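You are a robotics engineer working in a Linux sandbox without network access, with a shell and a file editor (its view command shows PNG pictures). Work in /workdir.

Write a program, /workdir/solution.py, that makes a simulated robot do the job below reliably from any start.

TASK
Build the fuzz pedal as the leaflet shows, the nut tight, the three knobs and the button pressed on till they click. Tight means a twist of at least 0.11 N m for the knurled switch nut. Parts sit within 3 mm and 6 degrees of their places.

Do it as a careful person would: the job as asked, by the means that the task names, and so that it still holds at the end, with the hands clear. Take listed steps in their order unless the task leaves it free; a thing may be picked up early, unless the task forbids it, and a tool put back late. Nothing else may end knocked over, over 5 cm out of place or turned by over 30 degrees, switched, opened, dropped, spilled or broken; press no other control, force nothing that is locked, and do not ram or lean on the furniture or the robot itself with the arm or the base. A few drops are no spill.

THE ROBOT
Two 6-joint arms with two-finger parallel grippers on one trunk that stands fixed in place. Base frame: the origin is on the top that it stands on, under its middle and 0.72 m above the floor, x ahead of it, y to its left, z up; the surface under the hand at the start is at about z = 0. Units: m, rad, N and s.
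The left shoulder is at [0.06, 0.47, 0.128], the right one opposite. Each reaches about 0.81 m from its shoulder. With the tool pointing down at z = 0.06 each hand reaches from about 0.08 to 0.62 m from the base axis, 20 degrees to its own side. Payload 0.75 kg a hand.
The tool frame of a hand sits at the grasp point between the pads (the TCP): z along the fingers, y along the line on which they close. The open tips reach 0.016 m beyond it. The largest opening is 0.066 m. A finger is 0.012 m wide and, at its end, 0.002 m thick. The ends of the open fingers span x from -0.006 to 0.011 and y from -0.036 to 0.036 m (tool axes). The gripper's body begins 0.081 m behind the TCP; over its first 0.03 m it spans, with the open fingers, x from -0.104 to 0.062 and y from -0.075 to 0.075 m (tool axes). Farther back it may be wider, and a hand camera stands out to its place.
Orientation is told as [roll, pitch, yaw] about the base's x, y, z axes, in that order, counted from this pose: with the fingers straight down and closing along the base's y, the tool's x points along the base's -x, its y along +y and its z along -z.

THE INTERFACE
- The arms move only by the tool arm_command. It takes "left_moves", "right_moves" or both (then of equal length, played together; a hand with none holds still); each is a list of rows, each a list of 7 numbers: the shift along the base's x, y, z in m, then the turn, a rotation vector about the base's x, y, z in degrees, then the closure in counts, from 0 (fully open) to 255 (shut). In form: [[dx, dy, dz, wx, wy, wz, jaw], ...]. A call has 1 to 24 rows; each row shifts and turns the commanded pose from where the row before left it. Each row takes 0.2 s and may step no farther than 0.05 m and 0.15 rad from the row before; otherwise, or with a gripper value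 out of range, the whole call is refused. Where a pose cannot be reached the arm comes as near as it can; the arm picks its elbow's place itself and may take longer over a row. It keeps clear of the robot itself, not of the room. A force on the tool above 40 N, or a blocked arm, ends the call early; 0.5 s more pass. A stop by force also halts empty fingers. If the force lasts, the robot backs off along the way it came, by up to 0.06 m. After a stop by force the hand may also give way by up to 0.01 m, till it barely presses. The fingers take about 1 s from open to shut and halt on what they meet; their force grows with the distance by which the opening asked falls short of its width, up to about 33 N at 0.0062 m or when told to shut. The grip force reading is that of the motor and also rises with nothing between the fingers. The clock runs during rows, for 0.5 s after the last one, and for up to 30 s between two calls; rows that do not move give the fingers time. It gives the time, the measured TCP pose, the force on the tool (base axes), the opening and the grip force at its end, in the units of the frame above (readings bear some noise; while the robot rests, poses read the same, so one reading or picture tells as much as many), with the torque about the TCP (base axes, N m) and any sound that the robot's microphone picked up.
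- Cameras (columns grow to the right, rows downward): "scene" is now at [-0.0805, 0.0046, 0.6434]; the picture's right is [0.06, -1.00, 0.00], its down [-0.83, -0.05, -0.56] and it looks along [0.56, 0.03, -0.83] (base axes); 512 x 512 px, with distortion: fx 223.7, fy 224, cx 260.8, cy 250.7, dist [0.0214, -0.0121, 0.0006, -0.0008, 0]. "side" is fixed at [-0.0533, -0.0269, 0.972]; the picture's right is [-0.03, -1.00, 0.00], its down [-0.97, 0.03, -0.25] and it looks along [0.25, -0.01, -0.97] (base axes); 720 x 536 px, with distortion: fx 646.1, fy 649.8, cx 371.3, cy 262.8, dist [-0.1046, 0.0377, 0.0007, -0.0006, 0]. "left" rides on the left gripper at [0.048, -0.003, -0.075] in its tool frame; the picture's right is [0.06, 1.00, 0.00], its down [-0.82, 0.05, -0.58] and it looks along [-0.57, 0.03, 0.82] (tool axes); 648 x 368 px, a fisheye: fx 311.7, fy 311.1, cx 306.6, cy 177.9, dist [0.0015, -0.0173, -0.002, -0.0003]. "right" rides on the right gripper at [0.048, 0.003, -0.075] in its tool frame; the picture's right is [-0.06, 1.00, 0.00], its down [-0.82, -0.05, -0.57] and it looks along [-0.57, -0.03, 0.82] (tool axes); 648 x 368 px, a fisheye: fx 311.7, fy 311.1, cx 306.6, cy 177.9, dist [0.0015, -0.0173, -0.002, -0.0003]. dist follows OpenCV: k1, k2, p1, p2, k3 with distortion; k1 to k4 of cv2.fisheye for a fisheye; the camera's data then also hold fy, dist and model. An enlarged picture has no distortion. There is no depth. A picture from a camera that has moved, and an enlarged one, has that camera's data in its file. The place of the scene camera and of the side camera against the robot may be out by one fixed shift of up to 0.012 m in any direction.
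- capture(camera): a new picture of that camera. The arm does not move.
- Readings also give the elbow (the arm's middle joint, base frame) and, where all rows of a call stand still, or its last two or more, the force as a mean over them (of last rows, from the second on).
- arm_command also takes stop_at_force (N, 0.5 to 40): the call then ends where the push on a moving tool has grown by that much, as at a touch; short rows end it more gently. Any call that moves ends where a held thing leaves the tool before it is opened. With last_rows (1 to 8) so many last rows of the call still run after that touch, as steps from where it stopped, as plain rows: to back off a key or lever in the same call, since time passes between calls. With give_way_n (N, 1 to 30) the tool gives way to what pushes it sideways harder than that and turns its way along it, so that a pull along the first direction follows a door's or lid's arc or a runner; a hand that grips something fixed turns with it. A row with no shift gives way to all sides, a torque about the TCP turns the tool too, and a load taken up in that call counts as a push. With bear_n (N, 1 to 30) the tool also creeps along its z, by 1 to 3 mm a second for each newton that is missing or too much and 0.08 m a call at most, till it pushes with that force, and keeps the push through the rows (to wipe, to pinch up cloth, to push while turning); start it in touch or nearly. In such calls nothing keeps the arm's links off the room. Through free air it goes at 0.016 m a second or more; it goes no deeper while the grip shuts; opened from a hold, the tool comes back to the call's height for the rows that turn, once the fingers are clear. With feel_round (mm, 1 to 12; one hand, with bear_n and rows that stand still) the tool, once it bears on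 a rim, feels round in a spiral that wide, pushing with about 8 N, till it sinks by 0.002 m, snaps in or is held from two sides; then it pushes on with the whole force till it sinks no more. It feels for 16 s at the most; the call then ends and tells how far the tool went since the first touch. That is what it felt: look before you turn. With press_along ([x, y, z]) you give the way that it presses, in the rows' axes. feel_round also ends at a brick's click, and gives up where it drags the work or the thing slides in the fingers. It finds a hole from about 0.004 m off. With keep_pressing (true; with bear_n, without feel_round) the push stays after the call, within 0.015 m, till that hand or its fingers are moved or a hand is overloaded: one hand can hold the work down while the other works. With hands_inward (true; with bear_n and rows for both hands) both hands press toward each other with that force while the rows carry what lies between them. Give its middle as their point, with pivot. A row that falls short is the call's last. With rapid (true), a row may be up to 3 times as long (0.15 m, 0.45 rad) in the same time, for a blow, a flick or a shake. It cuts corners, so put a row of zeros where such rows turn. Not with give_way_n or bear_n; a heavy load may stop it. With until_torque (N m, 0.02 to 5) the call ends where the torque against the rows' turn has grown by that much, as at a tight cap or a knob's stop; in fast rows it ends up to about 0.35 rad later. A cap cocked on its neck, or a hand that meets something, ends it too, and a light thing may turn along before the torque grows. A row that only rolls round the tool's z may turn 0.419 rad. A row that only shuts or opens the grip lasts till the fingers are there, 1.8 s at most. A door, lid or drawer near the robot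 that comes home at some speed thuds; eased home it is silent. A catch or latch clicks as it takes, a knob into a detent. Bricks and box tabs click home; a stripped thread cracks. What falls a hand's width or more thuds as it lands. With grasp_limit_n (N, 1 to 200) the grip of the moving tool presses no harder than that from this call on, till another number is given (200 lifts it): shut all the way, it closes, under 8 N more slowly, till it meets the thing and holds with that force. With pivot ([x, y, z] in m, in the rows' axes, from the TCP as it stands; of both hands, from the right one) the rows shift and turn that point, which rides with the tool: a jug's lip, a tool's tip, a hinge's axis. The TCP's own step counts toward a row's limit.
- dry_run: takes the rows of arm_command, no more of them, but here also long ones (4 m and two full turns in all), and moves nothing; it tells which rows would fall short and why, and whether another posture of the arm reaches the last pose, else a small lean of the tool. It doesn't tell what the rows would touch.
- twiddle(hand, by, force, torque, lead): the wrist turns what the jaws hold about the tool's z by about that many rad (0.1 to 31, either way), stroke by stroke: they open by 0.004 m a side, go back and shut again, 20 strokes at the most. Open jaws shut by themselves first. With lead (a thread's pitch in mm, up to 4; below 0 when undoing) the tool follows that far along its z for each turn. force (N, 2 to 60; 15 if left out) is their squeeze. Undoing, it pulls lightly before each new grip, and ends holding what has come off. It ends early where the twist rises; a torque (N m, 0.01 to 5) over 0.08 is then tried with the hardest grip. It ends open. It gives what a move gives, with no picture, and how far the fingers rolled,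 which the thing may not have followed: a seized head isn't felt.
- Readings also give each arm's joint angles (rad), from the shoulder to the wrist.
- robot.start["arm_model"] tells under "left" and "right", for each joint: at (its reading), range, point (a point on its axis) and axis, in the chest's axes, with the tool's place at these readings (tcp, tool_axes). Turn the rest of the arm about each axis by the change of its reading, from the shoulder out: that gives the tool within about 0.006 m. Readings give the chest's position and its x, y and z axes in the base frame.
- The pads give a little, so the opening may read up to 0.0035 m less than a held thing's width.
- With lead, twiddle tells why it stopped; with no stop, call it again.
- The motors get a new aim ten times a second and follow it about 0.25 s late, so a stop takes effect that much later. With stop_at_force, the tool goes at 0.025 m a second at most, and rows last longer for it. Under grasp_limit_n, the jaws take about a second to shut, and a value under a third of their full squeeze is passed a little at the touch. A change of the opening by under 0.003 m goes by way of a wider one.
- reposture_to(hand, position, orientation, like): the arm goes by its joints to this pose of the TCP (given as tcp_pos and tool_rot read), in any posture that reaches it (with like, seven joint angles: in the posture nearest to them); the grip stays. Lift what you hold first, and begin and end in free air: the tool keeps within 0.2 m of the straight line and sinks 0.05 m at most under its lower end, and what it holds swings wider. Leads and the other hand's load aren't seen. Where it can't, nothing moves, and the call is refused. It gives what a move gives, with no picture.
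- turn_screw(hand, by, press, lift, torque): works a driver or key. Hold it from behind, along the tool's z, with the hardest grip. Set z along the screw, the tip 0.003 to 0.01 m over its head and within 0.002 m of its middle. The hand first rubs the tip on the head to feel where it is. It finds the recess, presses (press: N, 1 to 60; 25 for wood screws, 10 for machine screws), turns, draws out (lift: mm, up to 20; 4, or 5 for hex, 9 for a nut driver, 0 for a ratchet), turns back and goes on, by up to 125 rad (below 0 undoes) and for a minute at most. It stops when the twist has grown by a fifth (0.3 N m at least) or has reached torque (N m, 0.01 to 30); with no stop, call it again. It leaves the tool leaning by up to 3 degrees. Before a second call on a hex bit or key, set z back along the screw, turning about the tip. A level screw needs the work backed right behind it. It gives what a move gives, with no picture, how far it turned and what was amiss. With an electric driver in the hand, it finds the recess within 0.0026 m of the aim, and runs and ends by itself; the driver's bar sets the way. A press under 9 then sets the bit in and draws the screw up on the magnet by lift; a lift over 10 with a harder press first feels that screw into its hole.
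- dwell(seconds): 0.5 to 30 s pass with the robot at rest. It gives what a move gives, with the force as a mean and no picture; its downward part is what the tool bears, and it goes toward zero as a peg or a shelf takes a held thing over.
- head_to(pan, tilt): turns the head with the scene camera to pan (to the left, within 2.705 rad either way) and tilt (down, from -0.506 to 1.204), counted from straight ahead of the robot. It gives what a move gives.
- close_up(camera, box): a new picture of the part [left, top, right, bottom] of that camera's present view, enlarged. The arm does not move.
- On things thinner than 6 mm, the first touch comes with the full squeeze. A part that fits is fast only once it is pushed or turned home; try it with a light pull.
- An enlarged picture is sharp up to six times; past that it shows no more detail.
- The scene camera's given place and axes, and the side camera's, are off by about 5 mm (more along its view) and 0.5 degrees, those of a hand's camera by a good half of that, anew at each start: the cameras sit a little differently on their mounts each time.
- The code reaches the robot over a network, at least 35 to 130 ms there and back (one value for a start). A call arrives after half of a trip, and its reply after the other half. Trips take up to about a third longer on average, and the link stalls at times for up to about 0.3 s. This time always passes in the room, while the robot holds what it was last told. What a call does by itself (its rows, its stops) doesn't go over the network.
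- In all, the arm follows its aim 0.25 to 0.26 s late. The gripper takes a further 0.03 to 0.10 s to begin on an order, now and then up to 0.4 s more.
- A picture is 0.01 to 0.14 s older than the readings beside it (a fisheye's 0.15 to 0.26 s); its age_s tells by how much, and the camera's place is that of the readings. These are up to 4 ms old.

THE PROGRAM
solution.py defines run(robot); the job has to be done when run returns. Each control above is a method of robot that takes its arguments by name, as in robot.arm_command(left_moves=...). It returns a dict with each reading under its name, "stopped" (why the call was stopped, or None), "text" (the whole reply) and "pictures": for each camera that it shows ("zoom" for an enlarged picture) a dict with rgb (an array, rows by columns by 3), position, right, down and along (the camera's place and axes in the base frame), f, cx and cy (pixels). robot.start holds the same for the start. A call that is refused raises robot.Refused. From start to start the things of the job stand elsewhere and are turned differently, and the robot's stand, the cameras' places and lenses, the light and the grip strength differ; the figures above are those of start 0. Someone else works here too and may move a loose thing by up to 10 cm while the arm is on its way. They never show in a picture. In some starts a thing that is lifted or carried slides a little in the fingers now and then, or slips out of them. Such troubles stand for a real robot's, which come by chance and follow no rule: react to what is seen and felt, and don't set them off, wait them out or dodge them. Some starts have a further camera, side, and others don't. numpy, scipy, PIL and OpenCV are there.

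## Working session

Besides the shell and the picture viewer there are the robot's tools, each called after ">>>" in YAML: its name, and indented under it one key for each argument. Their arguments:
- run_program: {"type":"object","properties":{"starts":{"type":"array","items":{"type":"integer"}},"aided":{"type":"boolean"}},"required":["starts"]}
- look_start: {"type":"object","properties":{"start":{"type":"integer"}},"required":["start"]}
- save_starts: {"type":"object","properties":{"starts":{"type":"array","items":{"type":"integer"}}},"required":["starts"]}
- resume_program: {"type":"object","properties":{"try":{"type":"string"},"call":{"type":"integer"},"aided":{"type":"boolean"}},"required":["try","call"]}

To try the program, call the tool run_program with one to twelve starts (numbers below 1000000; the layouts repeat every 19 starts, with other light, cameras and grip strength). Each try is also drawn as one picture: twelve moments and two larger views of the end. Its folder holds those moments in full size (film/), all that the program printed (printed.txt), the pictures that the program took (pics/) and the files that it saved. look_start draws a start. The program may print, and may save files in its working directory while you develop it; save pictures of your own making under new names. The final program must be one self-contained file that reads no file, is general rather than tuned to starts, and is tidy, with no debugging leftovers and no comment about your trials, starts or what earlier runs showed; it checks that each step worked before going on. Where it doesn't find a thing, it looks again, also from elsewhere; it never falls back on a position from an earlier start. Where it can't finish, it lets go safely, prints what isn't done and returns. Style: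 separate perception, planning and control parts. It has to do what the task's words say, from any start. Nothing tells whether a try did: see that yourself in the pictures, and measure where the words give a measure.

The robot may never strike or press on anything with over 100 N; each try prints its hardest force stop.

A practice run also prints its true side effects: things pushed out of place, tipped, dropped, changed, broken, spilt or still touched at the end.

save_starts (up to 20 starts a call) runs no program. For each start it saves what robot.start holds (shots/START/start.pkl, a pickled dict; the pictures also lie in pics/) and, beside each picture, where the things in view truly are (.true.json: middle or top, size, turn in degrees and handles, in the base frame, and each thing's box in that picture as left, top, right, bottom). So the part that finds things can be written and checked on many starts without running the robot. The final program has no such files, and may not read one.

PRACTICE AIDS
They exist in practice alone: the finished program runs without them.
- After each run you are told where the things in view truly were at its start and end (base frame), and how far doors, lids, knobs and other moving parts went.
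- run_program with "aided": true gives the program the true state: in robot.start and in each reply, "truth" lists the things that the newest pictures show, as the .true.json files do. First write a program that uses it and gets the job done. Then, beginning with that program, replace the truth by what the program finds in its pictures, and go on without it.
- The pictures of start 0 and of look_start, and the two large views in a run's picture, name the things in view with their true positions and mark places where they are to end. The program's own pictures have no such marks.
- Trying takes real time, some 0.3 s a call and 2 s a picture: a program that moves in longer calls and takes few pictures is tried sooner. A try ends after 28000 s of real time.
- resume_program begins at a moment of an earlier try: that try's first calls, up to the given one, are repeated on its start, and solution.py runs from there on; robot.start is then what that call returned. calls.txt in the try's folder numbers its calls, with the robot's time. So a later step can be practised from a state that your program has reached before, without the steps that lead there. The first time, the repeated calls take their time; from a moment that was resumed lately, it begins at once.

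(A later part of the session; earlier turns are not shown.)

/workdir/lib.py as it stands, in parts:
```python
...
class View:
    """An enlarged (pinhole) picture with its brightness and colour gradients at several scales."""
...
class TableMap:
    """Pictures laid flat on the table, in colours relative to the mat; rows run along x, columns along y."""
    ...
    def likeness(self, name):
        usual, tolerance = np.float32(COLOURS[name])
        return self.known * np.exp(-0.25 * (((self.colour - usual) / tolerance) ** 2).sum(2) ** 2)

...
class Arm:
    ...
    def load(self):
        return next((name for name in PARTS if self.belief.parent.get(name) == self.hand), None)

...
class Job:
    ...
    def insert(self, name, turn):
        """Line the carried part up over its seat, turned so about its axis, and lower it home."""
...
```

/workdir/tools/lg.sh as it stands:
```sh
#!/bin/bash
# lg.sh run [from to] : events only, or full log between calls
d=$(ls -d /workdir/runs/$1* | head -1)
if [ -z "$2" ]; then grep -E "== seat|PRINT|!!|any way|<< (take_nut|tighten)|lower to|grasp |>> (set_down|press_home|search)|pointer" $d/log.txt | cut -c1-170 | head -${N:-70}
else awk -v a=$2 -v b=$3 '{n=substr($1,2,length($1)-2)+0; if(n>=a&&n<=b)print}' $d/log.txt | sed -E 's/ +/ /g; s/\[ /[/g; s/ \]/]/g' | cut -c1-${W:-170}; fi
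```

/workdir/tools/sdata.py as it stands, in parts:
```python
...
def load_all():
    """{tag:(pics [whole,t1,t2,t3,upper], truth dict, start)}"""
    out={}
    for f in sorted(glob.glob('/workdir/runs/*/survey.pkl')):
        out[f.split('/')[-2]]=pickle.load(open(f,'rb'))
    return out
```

```bash
cd /workdir && cat tools/t_survey.py tools/sdata.py; ls runs/030_start3 runs/030_start3/ov; ls runs/*/map_*.pkl; grep survey runs/030_*/log.txt | cut -c1-330
```

```text
import sys,time; sys.path.insert(0,'/workdir/tools')
from sdata import *; from viz import *
np.set_printoptions(linewidth=200,suppress=True,precision=2)
TRUE={'base':'pedal base','battery':'block battery','board':'circuit board','shell':'pedal shell','washer':'nylon washer','nut':'knurled switch nut','button':'footswitch button','red':'red pedal knob','cream':'cream pedal knob','blue':'blue pedal knob'}
D=load_all()
for k,(pics,T,st) in D.items():
    if sys.argv[1:] and not any(a in k for a in sys.argv[1:]): continue
    t0=time.time(); S=Survey.__new__(Survey); B=S.belief=Belief(); S.back=np.inf; S.mistaken=[]; S.rough=set()
    V=[View(p) for p in pics[1:-1]]; B.place(S.NAME,None,V[0].frame,spread(8*MM,.5*DEG)); [(B.shapes.__setitem__(n,s),B.place(n,None,pose(p),spread(1e-4,1e-4))) for n,s,p in ((FEET[2],pillar((48,0,30)),(0,0,0)),(FEET[0],pillar((115,0,20),(80,20,190)),(.06,.47,0)),(FEET[1],pillar((115,0,20),(80,20,190)),(.06,-.47,0)))]; S.picture=lambda pts:View(pics[-1])
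    M=TableMap(V,V[0].frame); S.furnish(M); E={}; bad=[]; S.update(M)
    for n in LARGE+SMALL:
        if n not in B.shapes: bad.append(n+' missing'); continue
        F=B.pose(n); t=T[TRUE[n]]; E[n]=(apply(F,PARTS[n].shape.middle())-t['centre'])[:2]*1000
        if n in LARGE:
            dy=wrap(yaw_of(F)-t['yaw']*DEG)/DEG; dt=tilt_of(F)/DEG-t['tilt']
            if abs(dy)>6 or abs(dt)>10: bad.append(f'{n} yaw {dy:.0f} tilt {tilt_of(F)/DEG:.0f}/{t["tilt"]}')
    m=np.median(list(E.values()),0)
    bad+=[f'{n} {(e-m).round()}' for n,e in E.items() if np.hypot(*(e-m))>6]
    lf=T.get('pedal leaflet',T.get('pickup leaflet'))['centre'][0]-.097
    tr=[(np.ptp(B.shapes[n].corners(),axis=0)[:2]*1000).round().astype(int).tolist() for n in B.shapes if n.startswith('tray')]
    print(k,f'{time.time()-t0:.0f}s off',m.round(),'back',round((S.back-lf)*1000-m[0]),'mic',((B.pose('microphone')[:2,3]-T['boom microphone']['centre'][:2])*1000-m).round(),tr,bad)
import sys,pickle,json,glob,os; sys.path.insert(0,'/workdir')
import numpy as np
def load_all():
    """{tag:(pics [whole,t1,t2,t3,upper], truth dict, start)}"""
    out={}
    for f in sorted(glob.glob('/workdir/runs/*/survey.pkl')):
        out[f.split('/')[-2]]=pickle.load(open(f,'rb'))
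    return out
runs/030_start3:
calls.txt
cp_117.pkl
cp_15.pkl
cp_49.pkl
cp_83.pkl
film
film.png
log.txt
map_101.pkl
map_103.pkl
map_105.pkl
map_117.pkl
map_119.pkl
map_121.pkl
map_123.pkl
map_125.pkl
map_127.pkl
map_131.pkl
map_133.pkl
map_135.pkl
map_137.pkl
map_139.pkl
map_15.pkl
map_17.pkl
map_19.pkl
map_21.pkl
map_23.pkl
map_25.pkl
map_29.pkl
map_31.pkl
map_33.pkl
map_35.pkl
map_37.pkl
map_49.pkl
map_51.pkl
map_53.pkl
map_55.pkl
map_57.pkl
map_59.pkl
map_63.pkl
map_65.pkl
map_67.pkl
map_69.pkl
map_71.pkl
map_83.pkl
map_85.pkl
map_87.pkl
map_89.pkl
map_91.pkl
map_93.pkl
map_97.pkl
map_99.pkl
moves.pkl
ov
pics
printed.txt
solution.py

runs/030_start3/ov:
015map.jpg
017map.jpg
019map.jpg
021map.jpg
023map.jpg
025map.jpg
029map.jpg
031map.jpg
033map.jpg
035map.jpg
037map.jpg
049map.jpg
051map.jpg
053map.jpg
055map.jpg
057map.jpg
059map.jpg
063map.jpg
065map.jpg
067map.jpg
069map.jpg
071map.jpg
083map.jpg
085map.jpg
087map.jpg
089map.jpg
091map.jpg
093map.jpg
097map.jpg
099map.jpg
101map.jpg
103map.jpg
105map.jpg
117map.jpg
119map.jpg
121map.jpg
123map.jpg
125map.jpg
127map.jpg
131map.jpg
133map.jpg
135map.jpg
137map.jpg
139map.jpg
runs/030_start1/map_149.pkl
runs/030_start1/map_165.pkl
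runs/030_start1/map_17.pkl
runs/030_start1/map_181.pkl
runs/030_start1/map_94.pkl
runs/030_start3/map_101.pkl
runs/030_start3/map_103.pkl
runs/030_start3/map_105.pkl
runs/030_start3/map_117.pkl
runs/030_start3/map_119.pkl
runs/030_start3/map_121.pkl
runs/030_start3/map_123.pkl
runs/030_start3/map_125.pkl
runs/030_start3/map_127.pkl
runs/030_start3/map_131.pkl
runs/030_start3/map_133.pkl
runs/030_start3/map_135.pkl
runs/030_start3/map_137.pkl
runs/030_start3/map_139.pkl
runs/030_start3/map_15.pkl
runs/030_start3/map_17.pkl
runs/030_start3/map_19.pkl
runs/030_start3/map_21.pkl
runs/030_start3/map_23.pkl
runs/030_start3/map_25.pkl
runs/030_start3/map_29.pkl
runs/030_start3/map_31.pkl
runs/030_start3/map_33.pkl
runs/030_start3/map_35.pkl
runs/030_start3/map_37.pkl
runs/030_start3/map_49.pkl
runs/030_start3/map_51.pkl
runs/030_start3/map_53.pkl
runs/030_start3/map_55.pkl
runs/030_start3/map_57.pkl
runs/030_start3/map_59.pkl
runs/030_start3/map_63.pkl
runs/030_start3/map_65.pkl
runs/030_start3/map_67.pkl
runs/030_start3/map_69.pkl
runs/030_start3/map_71.pkl
runs/030_start3/map_83.pkl
runs/030_start3/map_85.pkl
runs/030_start3/map_87.pkl
runs/030_start3/map_89.pkl
runs/030_start3/map_91.pkl
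runs/030_start3/map_93.pkl
runs/030_start3/map_97.pkl
runs/030_start3/map_99.pkl
runs/030_start4/map_17.pkl
runs/030_start4/map_203.pkl
runs/030_start4/map_222.pkl
runs/030_start4/map_241.pkl
runs/030_start4/map_260.pkl
runs/030_start6/map_17.pkl
runs/030_start6/map_410.pkl
runs/030_start6/map_459.pkl
runs/030_start6/map_63.pkl
runs/030_start6/map_90.pkl
runs/030_start1/log.txt:[17]    survey base [-5 20  0] battery [-2 28 -5] board [ 0 23 -6] shell [ 1 25 -4] washer [-3 17  0] nut [-3 15  0] red [-1 20  0] cream [-1 16  0] blue [-2 16  0] button [-6 17 -1] 5.4s
runs/030_start1/log.txt:[94]    survey base [3 6 0] battery [ 3  4 -2] board [-3  7  0] shell [ 2 11 -4] washer [-2  5  0] nut [-2  5  0] red [-1  7  0] cream [-2  5  0] blue [-2  5  0] button [-4  5 -1] 4.2s
runs/030_start1/log.txt:[149]    survey base [1 5 0] battery [ 2  4 -2] board [ 1  5 -1] shell [-4  9 -2] washer [-2  5  0] nut [-2  5  0] red [-2  7  0] cream [-2  6  0] blue [-2  5  0] button [-4  5 -1] 2.9s
runs/030_start1/log.txt:[165]    survey base [-2  5  0] battery [-1  4 -2] board [-3  5 -1] shell [-5 10 -2] washer [-2  5  0] nut [-2  5  0] red [-2  7  0] cream [-1  5  0] blue [-2  5  0] button [-4  5 -1] 4.5s
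runs/030_start1/log.txt:[181]    survey base [2 5 0] battery [ 3  4 -2] board [ 2  5 -1] shell [-5 10 -2] washer [-1  5  0] nut [0 4 0] red [-1  7  0] cream [0 5 0] blue [0 5 0] button [-3  5 -1] 3.5s
runs/030_start3/log.txt:[15]    survey base MISSING battery [ 9  4 -1] board [11 -1 -4] shell [19  7 -8] washer [11 -5  0] nut [11 -3  0] red [14 -3  0] cream MISSING blue [12 -4  0] button [11 -4 -1] 7.9s
runs/030_start3/log.txt:[17]    survey base MISSING battery [ 9  4 -1] board [11 -1 -4] shell [19  7 -8] washer [11 -5  0] nut [11 -3  0] red [14 -3  0] cream MISSING blue [12 -4  0] button [11 -4 -1] 1.2s
runs/030_start3/log.txt:[19]    survey base MISSING battery [ 9  4 -1] board [11 -1 -4] shell [19  7 -8] washer [11 -5  0] nut [11 -3  0] red [14 -3  0] cream MISSING blue [12 -4  0] button [11 -4 -1] 1.2s
runs/030_start3/log.txt:[21]    survey base MISSING battery [ 9  4 -1] board [11 -1 -4] shell [19  7 -8] washer [11 -5  0] nut [11 -3  0] red [14 -3  0] cream MISSING blue [12 -4  0] button [11 -4 -1] 1.4s
runs/030_start3/log.txt:[23]    survey base MISSING battery [ 9  4 -1] board [11 -1 -4] shell [19  7 -8] washer [11 -5  0] nut [11 -3  0] red [14 -3  0] cream MISSING blue [12 -4  0] button [11 -4 -1] 1.4s
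runs/030_start3/log.txt:[25]    survey base MISSING battery [ 9  4 -1] board [11 -1 -4] shell [19  7 -8] washer [11 -5  0] nut [11 -3  0] red [14 -3  0] cream MISSING blue [12 -4  0] button [11 -4 -1] 1.5s
runs/030_start3/log.txt:[29]    survey base MISSING battery [ 9  4 -1] board [11 -1 -4] shell [19  7 -8] washer [11 -5  0] nut [11 -3  0] red [14 -3  0] cream MISSING blue [12 -4  0] button [11 -4 -1] 1.3s
runs/030_start3/log.txt:[31]    survey base MISSING battery [ 9  4 -1] board [11 -1 -4] shell [19  7 -8] washer [11 -5  0] nut [11 -3  0] red [14 -3  0] cream MISSING blue [12 -4  0] button [11 -4 -1] 1.5s
runs/030_start3/log.txt:[33]    survey base MISSING battery [ 9  4 -1] board [11 -1 -4] shell [19  7 -8] washer [11 -5  0] nut [11 -3  0] red [14 -3  0] cream MISSING blue [12 -4  0] button [11 -4 -1] 1.5s
runs/030_start3/log.txt:[35]    survey base MISSING battery [ 9  4 -1] board [11 -1 -4] shell [19  7 -8] washer [11 -5  0] nut [11 -3  0] red [14 -3  0] cream MISSING blue [12 -4  0] button [11 -4 -1] 1.5s
runs/030_start3/log.txt:[37]    survey base MISSING battery [ 9  4 -1] board [11 -1 -4] shell [19  7 -8] washer [11 -5  0] nut [11 -3  0] red [14 -3  0] cream MISSING blue [12 -4  0] button [11 -4 -1] 1.3s
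runs/030_start3/log.txt:[49]    survey base MISSING battery [ 9  4 -1] board [11 -1 -4] shell [19  7 -8] washer [11 -5  0] nut [11 -3  0] red [14 -3  0] cream MISSING blue [12 -4  0] button [11 -4 -1] 8.7s
runs/030_start3/log.txt:[51]    survey base MISSING battery [ 9  4 -1] board [11 -1 -4] shell [19  7 -8] washer [11 -5  0] nut [11 -3  0] red [14 -3  0] cream MISSING blue [12 -4  0] button [11 -4 -1] 1.4s
runs/030_start3/log.txt:[53]    survey base MISSING battery [ 9  4 -1] board [11 -1 -4] shell [19  7 -8] washer [11 -5  0] nut [11 -3  0] red [14 -3  0] cream MISSING blue [12 -4  0] button [11 -4 -1] 1.2s
runs/030_start3/log.txt:[55]    survey base MISSING battery [ 9  4 -1] board [11 -1 -4] shell [19  7 -8] washer [11 -5  0] nut [11 -3  0] red [14 -3  0] cream MISSING blue [12 -4  0] button [11 -4 -1] 1.3s
runs/030_start3/log.txt:[57]    survey base MISSING battery [ 9  4 -1] board [11 -1 -4] shell [19  7 -8] washer [11 -5  0] nut [11 -3  0] red [14 -3  0] cream MISSING blue [12 -4  0] button [11 -4 -1] 1.4s
runs/030_start3/log.txt:[59]    survey base MISSING battery [ 9  4 -1] board [11 -1 -4] shell [19  7 -8] washer [11 -5  0] nut [11 -3  0] red [14 -3  0] cream MISSING blue [12 -4  0] button [11 -4 -1] 1.4s
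runs/030_start3/log.txt:[63]    survey base MISSING battery [ 9  4 -1] board [11 -1 -4] shell [19  7 -8] washer [11 -5  0] nut [11 -3  0] red [14 -3  0] cream MISSING blue [12 -4  0] button [11 -4 -1] 1.3s
runs/030_start3/log.txt:[65]    survey base MISSING battery [ 9  4 -1] board [11 -1 -4] shell [19  7 -8] washer [11 -5  0] nut [11 -3  0] red [14 -3  0] cream MISSING blue [12 -4  0] button [11 -4 -1] 1.5s
runs/030_start3/log.txt:[67]    survey base MISSING battery [ 9  4 -1] board [11 -1 -4] shell [19  7 -8] washer [11 -5  0] nut [11 -3  0] red [14 -3  0] cream MISSING blue [12 -4  0] button [11 -4 -1] 1.3s
runs/030_start3/log.txt:[69]    survey base MISSING battery [ 9  4 -1] board [11 -1 -4] shell [19  7 -8] washer [11 -5  0] nut [11 -3  0] red [14 -3  0] cream MISSING blue [12 -4  0] button [11 -4 -1] 1.1s
runs/030_start3/log.txt:[71]    survey base MISSING battery [ 9  4 -1] board [11 -1 -4] shell [19  7 -8] washer [11 -5  0] nut [11 -3  0] red [14 -3  0] cream MISSING blue [12 -4  0] button [11 -4 -1] 1.1s
runs/030_start3/log.txt:[83]    survey base MISSING battery [ 9  4 -1] board [11 -1 -4] shell [19  7 -8] washer [11 -5  0] nut [11 -3  0] red [14 -3  0] cream MISSING blue [12 -4  0] button [11 -4 -1] 6.1s
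runs/030_start3/log.txt:[85]    survey base MISSING battery [ 9  4 -1] board [11 -1 -4] shell [19  7 -8] washer [11 -5  0] nut [11 -3  0] red [14 -3  0] cream MISSING blue [12 -4  0] button [11 -4 -1] 1.1s
runs/030_start3/log.txt:[87]    survey base MISSING battery [ 9  4 -1] board [11 -1 -4] shell [19  7 -8] washer [11 -5  0] nut [11 -3  0] red [14 -3  0] cream MISSING blue [12 -4  0] button [11 -4 -1] 1.2s
runs/030_start3/log.txt:[89]    survey base MISSING battery [ 9  4 -1] board [11 -1 -4] shell [19  7 -8] washer [11 -5  0] nut [11 -3  0] red [14 -3  0] cream MISSING blue [12 -4  0] button [11 -4 -1] 1.1s
runs/030_start3/log.txt:[91]    survey base MISSING battery [ 9  4 -1] board [11 -1 -4] shell [19  7 -8] washer [11 -5  0] nut [11 -3  0] red [14 -3  0] cream MISSING blue [12 -4  0] button [11 -4 -1] 1.2s
runs/030_start3/log.txt:[93]    survey base MISSING battery [ 9  4 -1] board [11 -1 -4] shell [19  7 -8] washer [11 -5  0] nut [11 -3  0] red [14 -3  0] cream MISSING blue [12 -4  0] button [11 -4 -1] 1.1s
runs/030_start3/log.txt:[97]    survey base MISSING battery [ 9  4 -1] board [11 -1 -4] shell [19  7 -8] washer [11 -5  0] nut [11 -3  0] red [14 -3  0] cream MISSING blue [12 -4  0] button [11 -4 -1] 1.1s
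runs/030_start3/log.txt:[99]    survey base MISSING battery [ 9  4 -1] board [11 -1 -4] shell [19  7 -8] washer [11 -5  0] nut [11 -3  0] red [14 -3  0] cream MISSING blue [12 -4  0] button [11 -4 -1] 1.2s
runs/030_start3/log.txt:[101]    survey base MISSING battery [ 9  4 -1] board [11 -1 -4] shell [19  7 -8] washer [11 -5  0] nut [11 -3  0] red [14 -3  0] cream MISSING blue [12 -4  0] button [11 -4 -1] 1.3s
runs/030_start3/log.txt:[103]    survey base MISSING battery [ 9  4 -1] board [11 -1 -4] shell [19  7 -8] washer [11 -5  0] nut [11 -3  0] red [14 -3  0] cream MISSING blue [12 -4  0] button [11 -4 -1] 1.1s
runs/030_start3/log.txt:[105]    survey base MISSING battery [ 9  4 -1] board [11 -1 -4] shell [19  7 -8] washer [11 -5  0] nut [11 -3  0] red [14 -3  0] cream MISSING blue [12 -4  0] button [11 -4 -1] 1.1s
runs/030_start3/log.txt:[117]    survey base MISSING battery [ 9  4 -1] board [11 -1 -4] shell [19  7 -8] washer [11 -5  0] nut [11 -3  0] red [14 -3  0] cream MISSING blue [12 -4  0] button [11 -4 -1] 7.6s
runs/030_start3/log.txt:[119]    survey base MISSING battery [ 9  4 -1] board [11 -1 -4] shell [19  7 -8] washer [11 -5  0] nut [11 -3  0] red [14 -3  0] cream MISSING blue [12 -4  0] button [11 -4 -1] 1.3s
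runs/030_start3/log.txt:[121]    survey base MISSING battery [ 9  4 -1] board [11 -1 -4] shell [19  7 -8] washer [11 -5  0] nut [11 -3  0] red [14 -3  0] cream MISSING blue [12 -4  0] button [11 -4 -1] 1.2s
runs/030_start3/log.txt:[123]    survey base MISSING battery [ 9  4 -1] board [11 -1 -4] shell [19  7 -8] washer [11 -5  0] nut [11 -3  0] red [14 -3  0] cream MISSING blue [12 -4  0] button [11 -4 -1] 2.1s
runs/030_start3/log.txt:[125]    survey base MISSING battery [ 9  4 -1] board [11 -1 -4] shell [19  7 -8] washer [11 -5  0] nut [11 -3  0] red [14 -3  0] cream MISSING blue [12 -4  0] button [11 -4 -1] 1.4s
runs/030_start3/log.txt:[127]    survey base MISSING battery [ 9  4 -1] board [11 -1 -4] shell [19  7 -8] washer [11 -5  0] nut [11 -3  0] red [14 -3  0] cream MISSING blue [12 -4  0] button [11 -4 -1] 1.2s
runs/030_start3/log.txt:[131]    survey base MISSING battery [ 9  4 -1] board [11 -1 -4] shell [19  7 -8] washer [11 -5  0] nut [11 -3  0] red [14 -3  0] cream MISSING blue [12 -4  0] button [11 -4 -1] 1.3s
runs/030_start3/log.txt:[133]    survey base MISSING battery [ 9  4 -1] board [11 -1 -4] shell [19  7 -8] washer [11 -5  0] nut [11 -3  0] red [14 -3  0] cream MISSING blue [12 -4  0] button [11 -4 -1] 1.2s
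runs/030_start3/log.txt:[135]    survey base MISSING battery [ 9  4 -1] board [11 -1 -4] shell [19  7 -8] washer [11 -5  0] nut [11 -3  0] red [14 -3  0] cream MISSING blue [12 -4  0] button [11 -4 -1] 1.4s
runs/030_start3/log.txt:[137]    survey base MISSING battery [ 9  4 -1] board [11 -1 -4] shell [19  7 -8] washer [11 -5  0] nut [11 -3  0] red [14 -3  0] cream MISSING blue [12 -4  0] button [11 -4 -1] 1.2s
runs/030_start3/log.txt:[139]    survey base MISSING battery [ 9  4 -1] board [11 -1 -4] shell [19  7 -8] washer [11 -5  0] nut [11 -3  0] red [14 -3  0] cream MISSING blue [12 -4  0] button [11 -4 -1] 1.1s
runs/030_start4/log.txt:[17]    survey base [13 -6  0] battery [15 -3 -6] board [16 -3 -4] shell [15 -6  0] washer [13 -7  0] nut [13 -8  0] red [ 17 -11   0] cream [ 16 -11   0] blue [12 -6  0] button [ 13 -10  -1] 5.6s
runs/030_start4/log.txt:[203]    survey base [0 3 0] battery [ 1  4 -2] board [ 1  3 -2] shell [ 1  3 -2] washer [-13   0  21] nut [0 2 0] red [1 1 0] cream [1 0 0] blue [0 2 0] button [ 0  1 -1] 2.1s
runs/030_start4/log.txt:[222]    survey base [0 2 0] battery [ 1  3 -2] board [ 0  2 -2] shell [ 1  3 -2] washer [-13   0  19] nut [-1  1  0] red [0 0 0] cream [ 0 -1  0] blue [-1  1  0] button [-1  1 -1] 2.0s
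runs/030_start4/log.txt:[241]    survey base [0 2 0] battery [ 1  3 -2] board [ 0  2 -2] shell [ 1  3 -2] washer [-14  -1  19] nut [-1  1  0] red [ 0 -1  0] cream [-1 -1  0] blue [-2  1  0] button [-2  0 -1] 2.6s
runs/030_start4/log.txt:[260]    survey base [0 1 0] battery [ 1  3 -2] board [ 0  1 -2] shell [ 0  2 -2] washer [-14  -1  19] nut [-2  0  0] red [-1 -2  0] cream [-1 -2  0] blue [-2  0  0] button [-2 -1 -1] 1.9s
runs/030_start6/log.txt:[17]    survey base [ 5 -7  0] battery [ 2 -8 -1] board [ 8 -5 -4] shell [ 9 -1 -4] washer [ 3 -9  0] nut [ 6 -9  0] red [  0 -10   0] cream [  3 -10   0] blue [ 4 -9  0] button [  5 -10  -1] 7.4s
runs/030_start6/log.txt:[63]    survey base [0 1 0] battery [ 1  1 -1] board [ 8  4 -4] shell [ 9  9 -3] washer [2 0 0] nut [7 1 0] red [-1 -1  0] cream [ 3 -1  0] blue [4 0 0] button [ 5  0 -1] 6.8s
runs/030_start6/log.txt:[90]    survey base [-2  0  0] battery [-1  0 -1] board [ 5  4 -4] shell [ 8  8 -3] washer [-1 -1  0] nut [4 0 0] red [-4 -1  0] cream [ 0 -2  0] blue [1 0 0] button [ 2 -1 -1] 5.5s
runs/030_start6/log.txt:[410]    survey base [-1  0  0] battery [-2  0 -3] board [ 0  1 -1] shell [-1  1 -1] washer [-1  0  0] nut [-1  1 -1] red [-5  3  0] cream [-4  1  0] blue [-3  1  0] button [-3  1 -1] 1.1s
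runs/030_start6/log.txt:[459]    survey base [-2  3  0] battery [-3  2 -3] board [ 0  2 -1] shell [ 0  2 -1] washer [-1  2 -1] nut [-1  2  0] red [-5  4  0] cream [-5  1  0] blue [-3  2  0] button [-3  1 -1] 1.1s
```

View /workdir/runs/030_start3/ov/015map.jpg

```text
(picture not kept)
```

```bash
cd /workdir && cat > tools/t_col.py <<'E'
import sys; sys.path.insert(0,'/workdir/tools')
from sdata import *; from lib import *
np.set_printoptions(linewidth=200,suppress=True,precision=2)
def mk(rgb,f,c,fr):
    v=View.__new__(View); v.rgb,v.f,v.centre,v.frame=rgb,f,c,fr; v.size=np.array(rgb.shape[1::-1]); v._levels={}; return v
vs,cam=pickle.load(open('/workdir/runs/030_start3/map_15.pkl','rb'))
M=TableMap([mk(*v) for v in vs],cam)
for n,(u,v) in dict(base=(560,400),base2=(595,440),tray=(400,270),tray2=(800,260),cream=(645,156),cream2=(645,168),washer=(709,293),nut=(520,258),paper=(130,25),paper2=(600,20)).items():
    print(n,np.median(M.colour[639-v-2:639-v+3,1039-u-2:1039-u+3].reshape(-1,3),0))
print(np.median(vs[1][0].reshape(-1,3),0))
for k,(pics,T,st) in load_all().items():
    V=[View(p) for p in pics[1:-1]]; M=TableMap(V,V[0].frame)
    t=M.colour[M.likeness('tray')>0.3]; print(k,np.median(t,0),np.median(V[1].rgb.reshape(-1,3),0))
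E
python3 tools/t_col.py; ls shots | tr '\n' ' '
```

```text
base [0.01 0.22 0.39]
base2 [0.01 0.24 0.44]
tray [0.04 0.18 0.01]
tray2 [0.05 0.2  0.06]
cream [0.02 0.12 0.43]
cream2 [ 0.15 -0.08 -0.28]
washer [0.04 0.19 0.29]
nut [ 0.14  0.05 -0.4 ]
paper [0.15 0.08 0.53]
paper2 [0.05 0.12 0.46]
[148. 149. 116.]
021_start10 [0.05 0.18 0.01] [165. 179. 157.]
021_start11 [0.05 0.19 0.03] [165. 170. 141.]
021_start12 [0.05 0.19 0.03] [103. 106.  87.]
021_start13 [0.05 0.19 0.05] [ 92. 103.  88.]
021_start14 [0.05 0.19 0.03] [126. 124.  94.]
021_start15 [0.05 0.19 0.03] [110. 114.  94.]
021_start16 [0.05 0.19 0.02] [140. 138. 113.]
021_start17 [0.05 0.19 0.03] [134. 147. 130.]
021_start4 [0.05 0.19 0.04] [ 97. 111.  90.]
021_start5 [0.05 0.19 0.05] [106. 111.  89.]
021_start6 [0.05 0.19 0.04] [107. 116.  97.]
021_start9 [0.05 0.19 0.04] [108. 116.  92.]
0 1 10 11 12 13 14 15 16 17 18 2 3 4 5 6 7 8 9 
```

```bash
cd /workdir && W=150 tools/lg.sh 030_start6 360 470 | grep -v "survey" | head -150
```

```text
[360] fit nut 0.84 101 chi 0 f1758 innov [0.2 0.1 0.4 0.5 0.4 -0.] sd [1.2 1.2 1.2 3.4 3.4 7.4] 0.1s
[360] >> insert nut
[361] t=561 l 10 [-196.5 -67.9 37.2] p [276.9 14.6 100.8] F [7.7, -17.5, -1.9] Tz 0.04 w 19.3 32.6 
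[362] fit shell 0.89 192 chi 6 f528 innov [-0.2 2.3 -0.3 -0.1 -0.9 -0.1] sd [2.2 2.1 1.1 0.3 0.4 1.1] 0.2s
[363] fit switch 0.64 33 chi 3 f1597 innov [0.4 -0.2 1. -0.2 -0.2 0.2] sd [0.9 0.5 0.6 0.2 0.2 1.1] 0.0s
[364] fit nut 0.75 90 chi 0 f1758 innov [-0. 0. 0. 0. 0.1 0.] sd [0.5 0.5 0.6 1.5 1.5 7.6] 0.1s
[365] t=563 l 6 [-4.6 0.1 -30.9] p [272.2 14.5 83.5] F [1.7, -2.5, 5.5] Tz -0.04 w 19.3 32.7 
[365] push 6.3
[365] lower from [0.1 1. 29.2 -0.1 0.2 -0.]
[366] t=564 l 3 [0.2 -0.4 -1.5] p [271.1 13.6 81.2] F [1.8, -2.6, 5.6] Tz -0.06 w 19.3 32.8 
[366] push 6.4
[366] lower to [-0.5 -0.3 26.9 -0.1 0.2 -0.]
[367] fit shell 0.89 186 chi 1 f502 innov [0.7 0.5 -0.3 -0.1 -0.5 -0.1] sd [1.7 1.4 0.9 0.2 0.3 1.1] 0.2s
[368] fit switch 0.67 12 chi 5 f1667 innov [0.5 0.1 1.4 -0.1 0.1 0.3] sd [0.9 0.5 0.5 0.2 0.2 1.2] 0.0s
[369] fit nut 0.79 95 chi 0 f1758 innov [0. -0. -0. -0. -0. -0.] sd [0.5 0.5 0.6 1.5 1.5 7.7] 0.1s
[369] lower from [-0.1 -0.9 26.1 -0.3 0.1 -0.2]
[370] t=566 l 3 [-0.6 0.8 -4.1] p [270.3 14.9 77.2] F [1.6, -2.3, 5.6] Tz -0.04 w 19.3 33.1 
[370] push 6.3
[371] t=568 l 3 [1.8 -0.8 -2.] p [270.9 13.8 72.9] F [2.0, -3.1, 4.2] Tz -0.01 w 19.3 32.4 
[371] push 5.0
[372] t=569 l 3 [-1.7 0.7 -5.7] p [270.4 14.8 67.6] F [0.5, -1.5, 4.5] Tz -0.05 w 19.3 33.2 
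[372] push 5.4
[373] t=570 l 3 [2.4 -2.1 -2.4] p [271.2 13.5 64.8] F [-0.2, 0.0, 3.4] Tz 0.0 w 19.3 33.0 
[373] push 3.9
[373] lower to [0.1 -0.6 10.3 -0.3 -0.2 -0.]
[374] t=571 l 2 [-0.9 0.1 6.1] p [271.2 13.3 64.6] F [4.7, -9.3, 1.1] Tz -0.08 w 19.3 32.8 
[374] push 2.9
[375] t=572 l 1 [0. 0. 0.] p [271.2 13. 64.6] F [-2.0, 2.1, -1.9] Tz 0.04 w 26.4 0.2 
[376] t=574 l 7 [-1.1 7.3 51.7] p [268. 21.1 106.6] F [0.4, 0.2, -7.7] Tz 0.01 w 26.4 0.0 
[377] fit shell 0.90 212 chi 1 f575 innov [0.4 0.2 0. 0.1 -0.3 -0.1] sd [1.9 1.5 1.1 0.2 0.3 1.1] 0.2s
[378] fit switch 0.93 16 chi 1 f1648 innov [-0.5 -0.2 -0.5 0.2 -0.1 -0.2] sd [0.9 0.5 0.5 0.2 0.2 1.2] 0.0s
[379] fit nut 0.79 119 chi 1 f1580 innov [-0.2 1. -0.3 1. 0.5 -0.] sd [1.5 1.4 4.1 4.3 4.3 8.8] 0.2s
[379] == seat nut clicked False [-0.2 -0. 5.2 0.5 -0.4 -120.1] true [-0.7 -0. 6.5 0. 0. 15.] tilt 0 False
[379] == step nut t=574
[379] >> screw_nut
[380] t=579 l 15 [-1.2 -10.1 -27.8] p [268.3 10.5 92.8] F [-7.8, 16.6, -2.6] Tz 0.03 w 30.3 0.1 
[381] t=582 l 11 [0.1 0.1 0.] p [268.6 11.9 86.] F [-4.2, 10.3, -5.0] Tz 0.04 w 30.3 0.1 
[382] fit shell 0.79 114 chi 5 f573 innov [2.4 -0.1 -0. 0. 0.4 1.] sd [2. 1.9 1. 0.3 0.3 1.1] 0.2s
[383] fit switch 0.88 21 chi 3 f1748 innov [-0.5 0.1 -0.6 -0.1 -0.1 -0.4] sd [0.9 0.5 0.5 0.2 0.2 1.2] 0.0s
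[384] t=584 l 6 [2.6 4.9 -2.3] p [270.4 14.8 79.7] F [8.4, -19.0, 0.2] Tz 0.01 w 30.3 0.0 
[384] push 2.7
[385] t=585 l 5 [1. -0.5 -14.6] p [271.1 15.5 75.6] F [-5.5, 11.2, -1.0] Tz -0.01 w 30.3 0.0 
[386] t=587 l 6 [-0.8 2.3 -14.5] p [271.2 15.2 65.1] F [1.8, -3.8, 5.6] Tz -0.01 w 30.3 0.0 
[386] push 6.7
[386] >> take_nut
[387] fit shell 0.77 104 chi 3 f571 innov [0.6 -0.1 -1.2 0.1 0.3 -0.4] sd [1.8 1.7 1. 0.3 0.3 1.1] 0.1s
[388] fit switch 0.85 20 chi 1 f1775 innov [-0.2 -0. -0. -0.4 -0.1 -0.2] sd [0.9 0.5 0.5 0.2 0.2 1.2] 0.0s
[389] fit nut 0.82 121 chi 0 f1758 innov [-0.1 0.2 0.2 0.1 -0.5 0.] sd [0.7 0.7 1.3 1.5 1.5 8.9] 0.2s
[390] t=589 l 3 [-0. 0.2 -2.5] p [271.1 15.4 62.8] F [0.3, -2.4, 5.8] Tz -0.02 w 30.3 0.0 
[390] push 6.6
[391] t=590 l 3 [0.9 -1.8 2.8] p [270.7 16.1 60.6] F [-7.8, 14.9, -0.8] Tz -0.05 w 30.3 0.1 
[391] << take_nut 5.54
[392] t=592 l 1 [0. 0. 0.] {'grasp_limit_n': 15} p [270.9 16.1 60.7] F [-6.0, 13.2, 0.2] Tz 0.03 w 20.0 12.9 
[393] t=595 l 14 [-0.1 0. 0.] p [269.5 15.9 58.1] F [-1.4, 2.7, -0.7] Tz 0.07 w 19.5 14.6 
[394] t=596 l 1 [0. 0. 0.] {'grasp_limit_n': 200} p [270. 15.6 58.1] F [-3.1, 5.0, 0.3] Tz 0.04 w 30.0 0.0 
[394] >> take_nut
[395] t=599 l 14 [0.1 -0. -0.] p [272. 17.5 55.4] F [-1.7, 3.5, -2.2] Tz 0.02 w 30.0 0.2 
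[396] fit shell 0.06 9 chi 53 f569 innov [-1.1 5.9 -5. 1.3 -0. -2.6] sd [1.7 1.5 0.9 0.2 0.3 1.1] 0.1s
[397] fit shell 0.68 67 chi 48 f503 innov [16.9 -2.4 -0.2 1.9 -1.2 -22.9] sd [6.2 6.1 0.9 0.2 0.3 6.] 0.4s
[398] fit switch 0.84 20 chi 3 f1784 innov [1.3 2. -0.6 -0.2 -0.2 0.2] sd [1.9 1.5 0.9 0.2 0.3 1.6] 0.0s
[398] !! trouble Trouble('the pedal is not where it was seen')
[398] PRINT the pedal is not where it was seen
[398] >> recover
[399] t=601 l 1 [0. 0. 0.] {'grasp_limit_n': 200} p [271.9 17.3 55.6] F [1.9, -1.6, -1.2] Tz -0.02 w 30.0 0.1 
[400] t=602 l 1 [0. 0. 0.] p [271.7 17.3 55.8] F [-4.0, 8.2, -3.7] Tz -0.04 w 38.4 0.0 
[401] t=604 l 9 [-0.1 -0.3 58.5] p [271.1 16.7 104.1] F [0.6, -1.5, -7.8] Tz 0.0 w 38.4 0.0 
[402] t=608 l 17 [-3. 418.3 82.4] p [266.2 432.4 203.3] F [0.6, -1.9, -4.8] Tz 0.06 w 38.4 0.0 
[410] == step nut t=608
[410] >> screw_nut
[411] t=615 l 14 [-1.6 -213.4 -63.4] p [264.5 222.5 141.8] F [-7.0, 6.7, -2.0] Tz -0.01 w 30.2 0.1 
[412] t=618 l 16 [-0.7 -210.3 -48.5] p [266.8 10.3 90.2] F [-8.6, 16.5, -2.8] Tz 0.04 w 30.2 0.1 
[413] t=622 l 12 [0.1 0.1 0.] p [267.3 10.4 87.5] F [-0.5, 4.2, -1.6] Tz 0.01 w 30.2 0.0 
[414] fit shell 0.82 99 chi 0 f516 innov [1.8 0.3 -0.3 0.5 0. -0.5] sd [4.5 5. 4.1 1.1 1.1 4.3] 0.3s
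[415] fit switch 0.91 21 chi 3 f1754 innov [0.2 0.8 -0.1 -0.4 0. 0.] sd [0.9 0.6 0.6 0.3 0.3 1.2] 0.1s
[416] t=624 l 6 [1.7 7.6 -12.3] p [268.1 15.8 72.5] F [7.0, -13.8, 1.0] Tz -0.01 w 30.2 0.1 
[416] push 3.8
[417] t=625 l 3 [0.3 -0.2 -0.3] p [268. 16. 69.5] F [8.4, -16.9, 0.9] Tz 0.02 w 30.2 0.0 
[417] push 4.1
[418] t=626 l 3 [0.8 -1.7 2.9] p [268.1 16. 70.7] F [-2.1, 4.2, -5.4] Tz 0.04 w 30.2 0.0 
[419] t=628 l 3 [0.7 0.6 -2.9] p [267.6 15.4 71.2] F [2.0, -5.3, 0.1] Tz -0.03 w 30.2 0.2 
[420] t=629 l 3 [0.9 1.3 0.6] p [269.8 16.3 71.4] F [5.1, -11.1, -0.2] Tz -0.05 w 30.2 0.1 
[420] push 2.2
[421] t=630 l 5 [-1. 1.2 -16.1] p [269.6 17.2 64.] F [2.8, -7.4, 4.0] Tz 0.06 w 30.2 0.1 
[421] push 6.0
[421] >> take_nut
[422] fit shell 0.76 89 chi 7 f546 innov [0.8 1. -0.2 1.2 -0.7 0.1] sd [1.9 1.9 1. 0.4 0.4 1.1] 0.2s
[423] fit switch 0.87 20 chi 3 f1773 innov [-0.4 -0.2 0.5 -0.6 -0.3 -0.2] sd [0.9 0.5 0.5 0.2 0.2 1.2] 0.1s
[424] fit nut 0.79 117 chi 0 f1756 innov [0.2 -0. -0.2 0.2 -0.8 -0.] sd [0.6 0.6 1.3 1.5 1.6 9.1] 0.1s
[425] t=632 l 3 [-0.6 0.2 -2.6] p [269.4 17.7 61.6] F [2.9, -6.2, 3.5] Tz -0.02 w 30.2 0.0 
[425] push 5.4
[426] t=633 l 3 [-1.1 -2.7 2.4] p [269. 17.6 61.5] F [-2.2, 5.9, 0.4] Tz -0.01 w 30.2 0.0 
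[427] t=635 l 3 [1. 0.1 -1.1] p [269. 17.5 61.4] F [1.4, -2.9, 2.7] Tz -0.01 w 30.2 0.0 
[427] push 4.1
[428] t=636 l 3 [0.3 0.1 -0.] p [269. 17.5 61.3] F [-0.9, 1.9, 1.8] Tz -0.01 w 30.2 0.0 
[428] push 2.7
[429] t=637 l 3 [0.1 -0.3 -0.9] p [269. 17.5 61.2] F [-3.8, 8.5, 0.7] Tz 0.03 w 30.2 0.1 
[430] t=638 l 3 [0.1 -0.3 -0.8] p [269.1 17.2 59.7] F [-5.7, 13.3, 0.1] Tz 0.0 w 30.2 0.0 
[430] << take_nut 5.07
[431] t=640 l 1 [0. 0. 0.] {'grasp_limit_n': 15} p [269.4 16.6 58.8] F [-6.8, 13.5, 0.0] Tz 0.02 w 20.0 12.7 
[432] t=643 l 14 [-0.1 0. 0.] p [268.9 17.5 57.] F [-1.9, 3.3, 1.2] Tz 0.04 w 20.0 13.3 
[433] t=644 l 1 [0. 0. 0.] {'grasp_limit_n': 200} p [269.2 17.3 57.] F [-2.8, 6.1, -0.6] Tz 0.04 w 30.2 0.1 
[433] >> take_nut
[434] t=647 l 14 [0.1 -0. -0.] p [269.7 17.5 55.1] F [-4.5, 10.0, -4.2] Tz 0.05 w 30.2 0.1 
[435] fit shell 0.73 70 chi 15 f537 innov [1.8 1.9 -0.2 1.4 -1. 2.3] sd [1.7 1.7 1.1 0.3 0.3 1.1] 0.1s
[436] fit switch 0.87 22 chi 5 f1788 innov [-0.1 -0.8 0.5 -0.9 -0.3 -0.] sd [0.9 0.5 0.5 0.2 0.2 1.2] 0.1s
[437] fit nut 0.82 119 chi 1 f1775 innov [0.4 -0.1 -0.5 0. -0.4 -0.] sd [0.6 0.6 1.2 1.5 1.5 9.2] 0.1s
[438] t=649 l 3 [0.5 3.2 5.8] p [269.6 17.6 55.] F [7.6, -16.3, -2.2] Tz 0.0 w 30.2 0.1 
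[439] t=650 l 3 [-0.6 0.2 4.4] p [270.1 18. 59.1] F [9.6, -18.5, -1.5] Tz 0.0 w 30.2 0.1 
[439] push 2.3
[440] t=651 l 3 [1.3 2. -5.3] p [269.5 18.5 58.] F [2.9, -5.7, -2.5] Tz 0.02 w 30.2 0.0 
[440] << take_nut 4.27
[441] t=653 l 1 [0. 0. 0.] {'grasp_limit_n': 15} p [269. 18.3 58.1] F [1.8, -4.4, 0.3] Tz -0.03 w 19.4 12.4 
[441] push 3.2
[442] t=656 l 14 [-0.1 0. 0.] p [270.2 23.5 60.5] F [-3.5, 8.9, -1.5] Tz 0.06 w 19.5 15.9 
[443] t=658 l 1 [0. 0. 0.] {'grasp_limit_n': 200} p [270.2 23.5 60.5] F [-2.5, 5.0, -0.9] Tz -0.02 w 30.6 0.0 
[443] >> take_nut
[444] t=661 l 14 [0.1 -0. -0.] p [270.5 21.9 59.] F [-3.6, 8.8, -4.7] Tz 0.05 w 30.6 0.0 
[445] fit shell 0.09 11 chi 25 f541 innov [0. 8. -0.4 0.4 -0.1 -1.3] sd [1.7 1.7 0.9 0.3 0.3 1.1] 0.2s
[446] fit shell 0.50 51 chi 82 f497 innov [36.8 1.9 0. -1.1 -0.1 -37.9] sd [6.2 6.1 0.9 0.3 0.3 6.] 0.4s
[447] fit switch 0.89 21 chi 13 f1769 innov [5.5 -0.2 -0.6 -0.4 -0.6 1.4] sd [1.9 1.7 0.9 0.3 0.3 1.6] 0.1s
[447] !! trouble Trouble('the pedal is not where it was seen')
[447] PRINT the pedal is not where it was seen
[447] >> recover
[448] t=663 l 1 [0. 0. 0.] {'grasp_limit_n': 200} p [270.7 21.6 59.4] F [-3.4, 7.1, -3.5] Tz 0.04 w 30.6 0.0 
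[449] t=665 l 1 [0. 0. 0.] p [270.4 22.1 59.6] F [-2.5, 3.8, -1.3] Tz 0.07 w 38.4 0.1 
[450] t=667 l 9 [-0.7 -0.3 57.7] p [271.4 21. 106.8] F [0.6, -0.5, -8.1] Tz 0.05 w 38.4 0.1 
[451] t=671 l 17 [-2.9 414. 79.5] p [266.5 431.3 199.5] F [0.8, -0.7, -7.0] Tz 0.06 w 38.4 0.0 
[459] == step nut t=671
[459] >> screw_nut
[460] t=677 l 13 [3. -208.5 -58.4] p [267.3 227.7 144.4] F [-6.9, 7.9, -2.2] Tz -0.01 w 30.4 0.0 
[461] t=681 l 15 [0.1 -207.9 -50.5] p [270.3 20.5 91.3] F [-6.5, 16.2, -2.5] Tz 0.02 w 30.4 0.1 
[462] t=684 l 11 [0.1 0.1 -0.] p [270.5 19.3 89.2] F [-4.1, 11.4, -4.2] Tz 0.01 w 30.4 0.0 
[463] fit shell 0.83 110 chi 2 f605 innov [0.3 1.4 1.1 -0.5 -1.4 -0.4] sd [5. 4.4 4.1 1.1 1.1 4.3] 0.2s
[464] fit switch 0.93 21 chi 18 f1743 innov [0.7 -1.2 -1. 0.8 0.1 0.4] sd [0.9 0.6 0.6 0.2 0.3 1.2] 0.0s
[465] t=686 l 6 [0.5 6. -15.5] p [270.7 23.4 72.5] F [5.4, -12.9, 1.1] Tz 0.0 w 30.4 0.0 
[465] push 3.7
[466] t=688 l 5 [-0.4 0.4 -15.1] p [270.8 21.9 67.5] F [0.4, -2.6, 4.4] Tz -0.02 w 30.4 0.1 
[466] push 5.8
[466] >> take_nut
[467] fit shell 0.89 86 chi 2 f650 innov [0.3 0.8 -0.6 -0. 0.3 -0.7] sd [1.8 2. 0.9 0.4 0.4 1.1] 0.1s
[468] fit switch 0.89 21 chi 3 f1773 innov [0.3 -0.1 -0.6 0.4 0.1 0.2] sd [0.9 0.5 0.5 0.2 0.3 1.2] 0.0s
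[469] fit nut 0.77 114 chi 2 f1756 innov [-0.1 0.1 -1.4 -0.9 0.9 0.] sd [0.7 0.6 1.2 1.5 1.5 9.3] 0.1s
[470] t=690 l 5 [0.1 0.4 -4.2] p [271.6 23.3 61.9] F [-1.7, 1.8, 3.2] Tz -0.05 w 30.4 0.0 
[470] push 4.8
```

```bash
cd /workdir && W=190 tools/lg.sh 030_start6 17 100 | grep -E "fit|any|>>|<<|PRINT|grasp " | cut -c1-150; ls runs/030_start6/ov | head -30 | tr '\n' ' '
```

```text
[17] >> prepare_base
[17] >> pick base
[17] grasp base ('left', 'cost 0.4 open 32 z in part', array([0., 0., -1.]), 'cam side', array([-0.7, 0.7])) 0.0s
[19] fit left 0.93 149 chi 3 f511 innov [-2.6 1.4 3.2 -0.1 -0.3 0.6] sd [3.5 3.5 3.5 0.4 0.4 0.4] 0.2s
[19] >> recognise base
[20] fit base 0.81 342 chi 1 f423 innov [8.9 0.8 1.4 1.2 -0.1 1.2] sd [18.6 18.5 12.3 2.5 3. 4.8] 0.4s
[20] fit base 0.48 194 chi 1436 f423 innov [9.1 -19.1 0.1 -1. 1.5 -178.7] sd [18.6 18.5 12.3 2.5 3. 4.8] 0.3s
[20] << recognise True
[20] grasp base ('left', 'cost 0.8 open 32 z in part', array([0., 0., -1.]), 'cam side', array([-0.8, 0.7])) 0.0s
[22] fit left 0.90 144 chi 0 f511 innov [-0. 0. 0. 0.1 -0.1 0.1] sd [0.1 0.1 0.2 0.2 0.2 0.2] 0.1s
[23] fit base 0.76 310 chi 0 f662 innov [-0.3 -0.3 0.2 -0. -0.1 0.] sd [1.7 1.3 1.1 0.3 0.4 0.2] 0.1s
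[27] fit base 0.72 238 chi 2 f534 innov [-0.1 -1.9 0.1 -0.1 -0.1 0.2] sd [1.9 1.5 1.3 1.5 1.5 1.5] 0.4s
[30] >> deliver base
[31] fit base 0.68 215 chi 0 f546 innov [-0. 0.3 0.3 -0.1 0.1 0.1] sd [1.3 1.2 1.3 3.4 3.4 3.4] 0.6s
[31] >> set_down base
[33] fit base 0.65 203 chi 0 f563 innov [-0. 0.1 -0.3 0.2 -0.1 0.] sd [0.5 0.5 0.6 1.5 1.5 1.5] 0.2s
[42] >> recognise base
[43] fit base 0.72 283 chi 0 f573 innov [0.3 0.9 0.5 0.1 -0.4 -0.1] sd [2.5 2.4 2.4 5. 5. 5.] 0.4s
[43] fit base 0.29 118 chi 1282 f573 innov [0. 0.6 0.2 -2.4 -1.8 179.6] sd [2.5 2.4 2.4 5. 5. 5.] 0.5s
[43] << recognise True
[43] >> prepare_base
[45] fit base 0.75 315 chi 4 f776 innov [0.7 1.4 -1.5 0.6 -0.1 -0.2] sd [2.4 1.8 1.4 0.3 0.4 0.4] 0.1s
[48] fit right 0.96 137 chi 1 f511 innov [-0.2 0.9 0.2 0. 0.2 -0.4] sd [3.5 3.5 3.5 0.4 0.4 0.3] 0.1s
[49] fit base 0.33 112 chi 10 f511 innov [-4.7 39.4 -0.8 5.7 2.1 -4.5] sd [15.4 15.8 11.5 2.8 2.3 2.9] 0.4s
[49] >> recognise base
[50] fit base 0.22 16 chi 46 f511 innov [78.2 -46.9 48.9 -10.9 -12. 4.1] sd [15.4 15.8 11.5 2.8 2.3 2.9] 0.3s
[50] fit base 0.21 57 chi 3945 f511 innov [-5.4 47.7 0.7 -0.4 -8.2 173.5] sd [15.4 15.8 11.5 2.8 2.3 2.9] 0.3s
[51] any way base 0.27 tilt 9 2.2s
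[51] << recognise False
[51] PRINT the base is not where it was seen
[51] >> recover
[63] >> prepare_base
[63] >> pick base
[63] grasp base ('right', 'cost 1.3 open 32 z in part', array([0.17, 0. , -0.98]), 'cam side', array([0.8, -0.5])) 0.3s
[66] fit right 0.95 153 chi 5 f511 innov [-0.2 -0. 0.6 -0. -0.3 -0.2] sd [0. 0.1 0.1 0.2 0.2 0.1] 0.1s
[66] >> recognise base
[67] fit base 0.80 338 chi 2 f438 innov [-4.2 5.3 0.2 1.7 2.1 -3.3] sd [14.7 16.3 10.4 3. 2.4 4.8] 0.3s
[67] fit base 0.44 182 chi 1445 f438 innov [-5.4 -14.7 -0.4 3.1 -1.5 176.3] sd [14.7 16.3 10.4 3. 2.4 4.8] 0.3s
[67] << recognise True
[67] grasp base ('right', 'cost 1.2 open 32 z in part', array([0.17, 0. , -0.98]), 'cam side', array([0.8, -0.6])) 0.4s
[69] fit base 0.75 310 chi 1 f657 innov [0.3 -0.7 0.4 -0.3 -0. 0.2] sd [1.3 1.2 0.9 0.3 0.3 0.4] 0.1s
[72] fit base 0.71 221 chi 3 f526 innov [2.7 -0.9 0.8 -0.3 -0.1 0.] sd [1.5 2. 1.2 1.5 1.5 1.5] 0.3s
[77] >> deliver base
[77] PRINT the base is slipping
[77] >> recover
[78] PRINT the base has left the fingers
[90] >> prepare_base
[90] >> pick base
[90] grasp base ('right', 'cost 1.3 open 32 z in part', array([0.17, 0. , -0.98]), 'cam side', array([0.8, -0.5])) 0.4s
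[92] >> recognise base
[93] fit base 0.80 338 chi 3 f553 innov [-0.8 1.8 -1.1 1.7 1. -3.8] sd [5.9 5.5 5.6 1.3 1.2 4.6] 0.5s
[93] fit base 0.43 181 chi 1507 f553 innov [-1.8 -18. -2.4 0.9 -1.6 175.9] sd [5.9 5.5 5.6 1.3 1.2 4.6] 0.3s
[93] << recognise True
[93] grasp base ('right', 'cost 1.3 open 32 z in part', array([0.17, 0. , -0.98]), 'cam side', array([0.8, -0.6])) 0.4s
[95] fit base 0.75 314 chi 0 f668 innov [0.6 -0.1 0.2 -0.1 -0.1 0.] sd [1. 1.4 0.9 0.3 0.3 0.3] 0.1s
[98] fit base 0.70 217 chi 0 f527 innov [0.6 -0.7 0.6 -0.3 -0. 0.1] sd [1.4 1.9 1.2 1.5 1.5 1.5] 0.2s
017map.jpg 019.jpg 020.jpg 022.jpg 023.jpg 027.jpg 031.jpg 033.jpg 043.jpg 045.jpg 048.jpg 049.jpg 050.jpg 051w.jpg 063map.jpg 066.jpg 067.jpg 069.jpg 072.jpg 090map.jpg 093.jpg 095.jpg 098.jpg 104.jpg 106.jpg 117.jpg 119.jpg 122.jpg 124.jpg 126.jpg 
```

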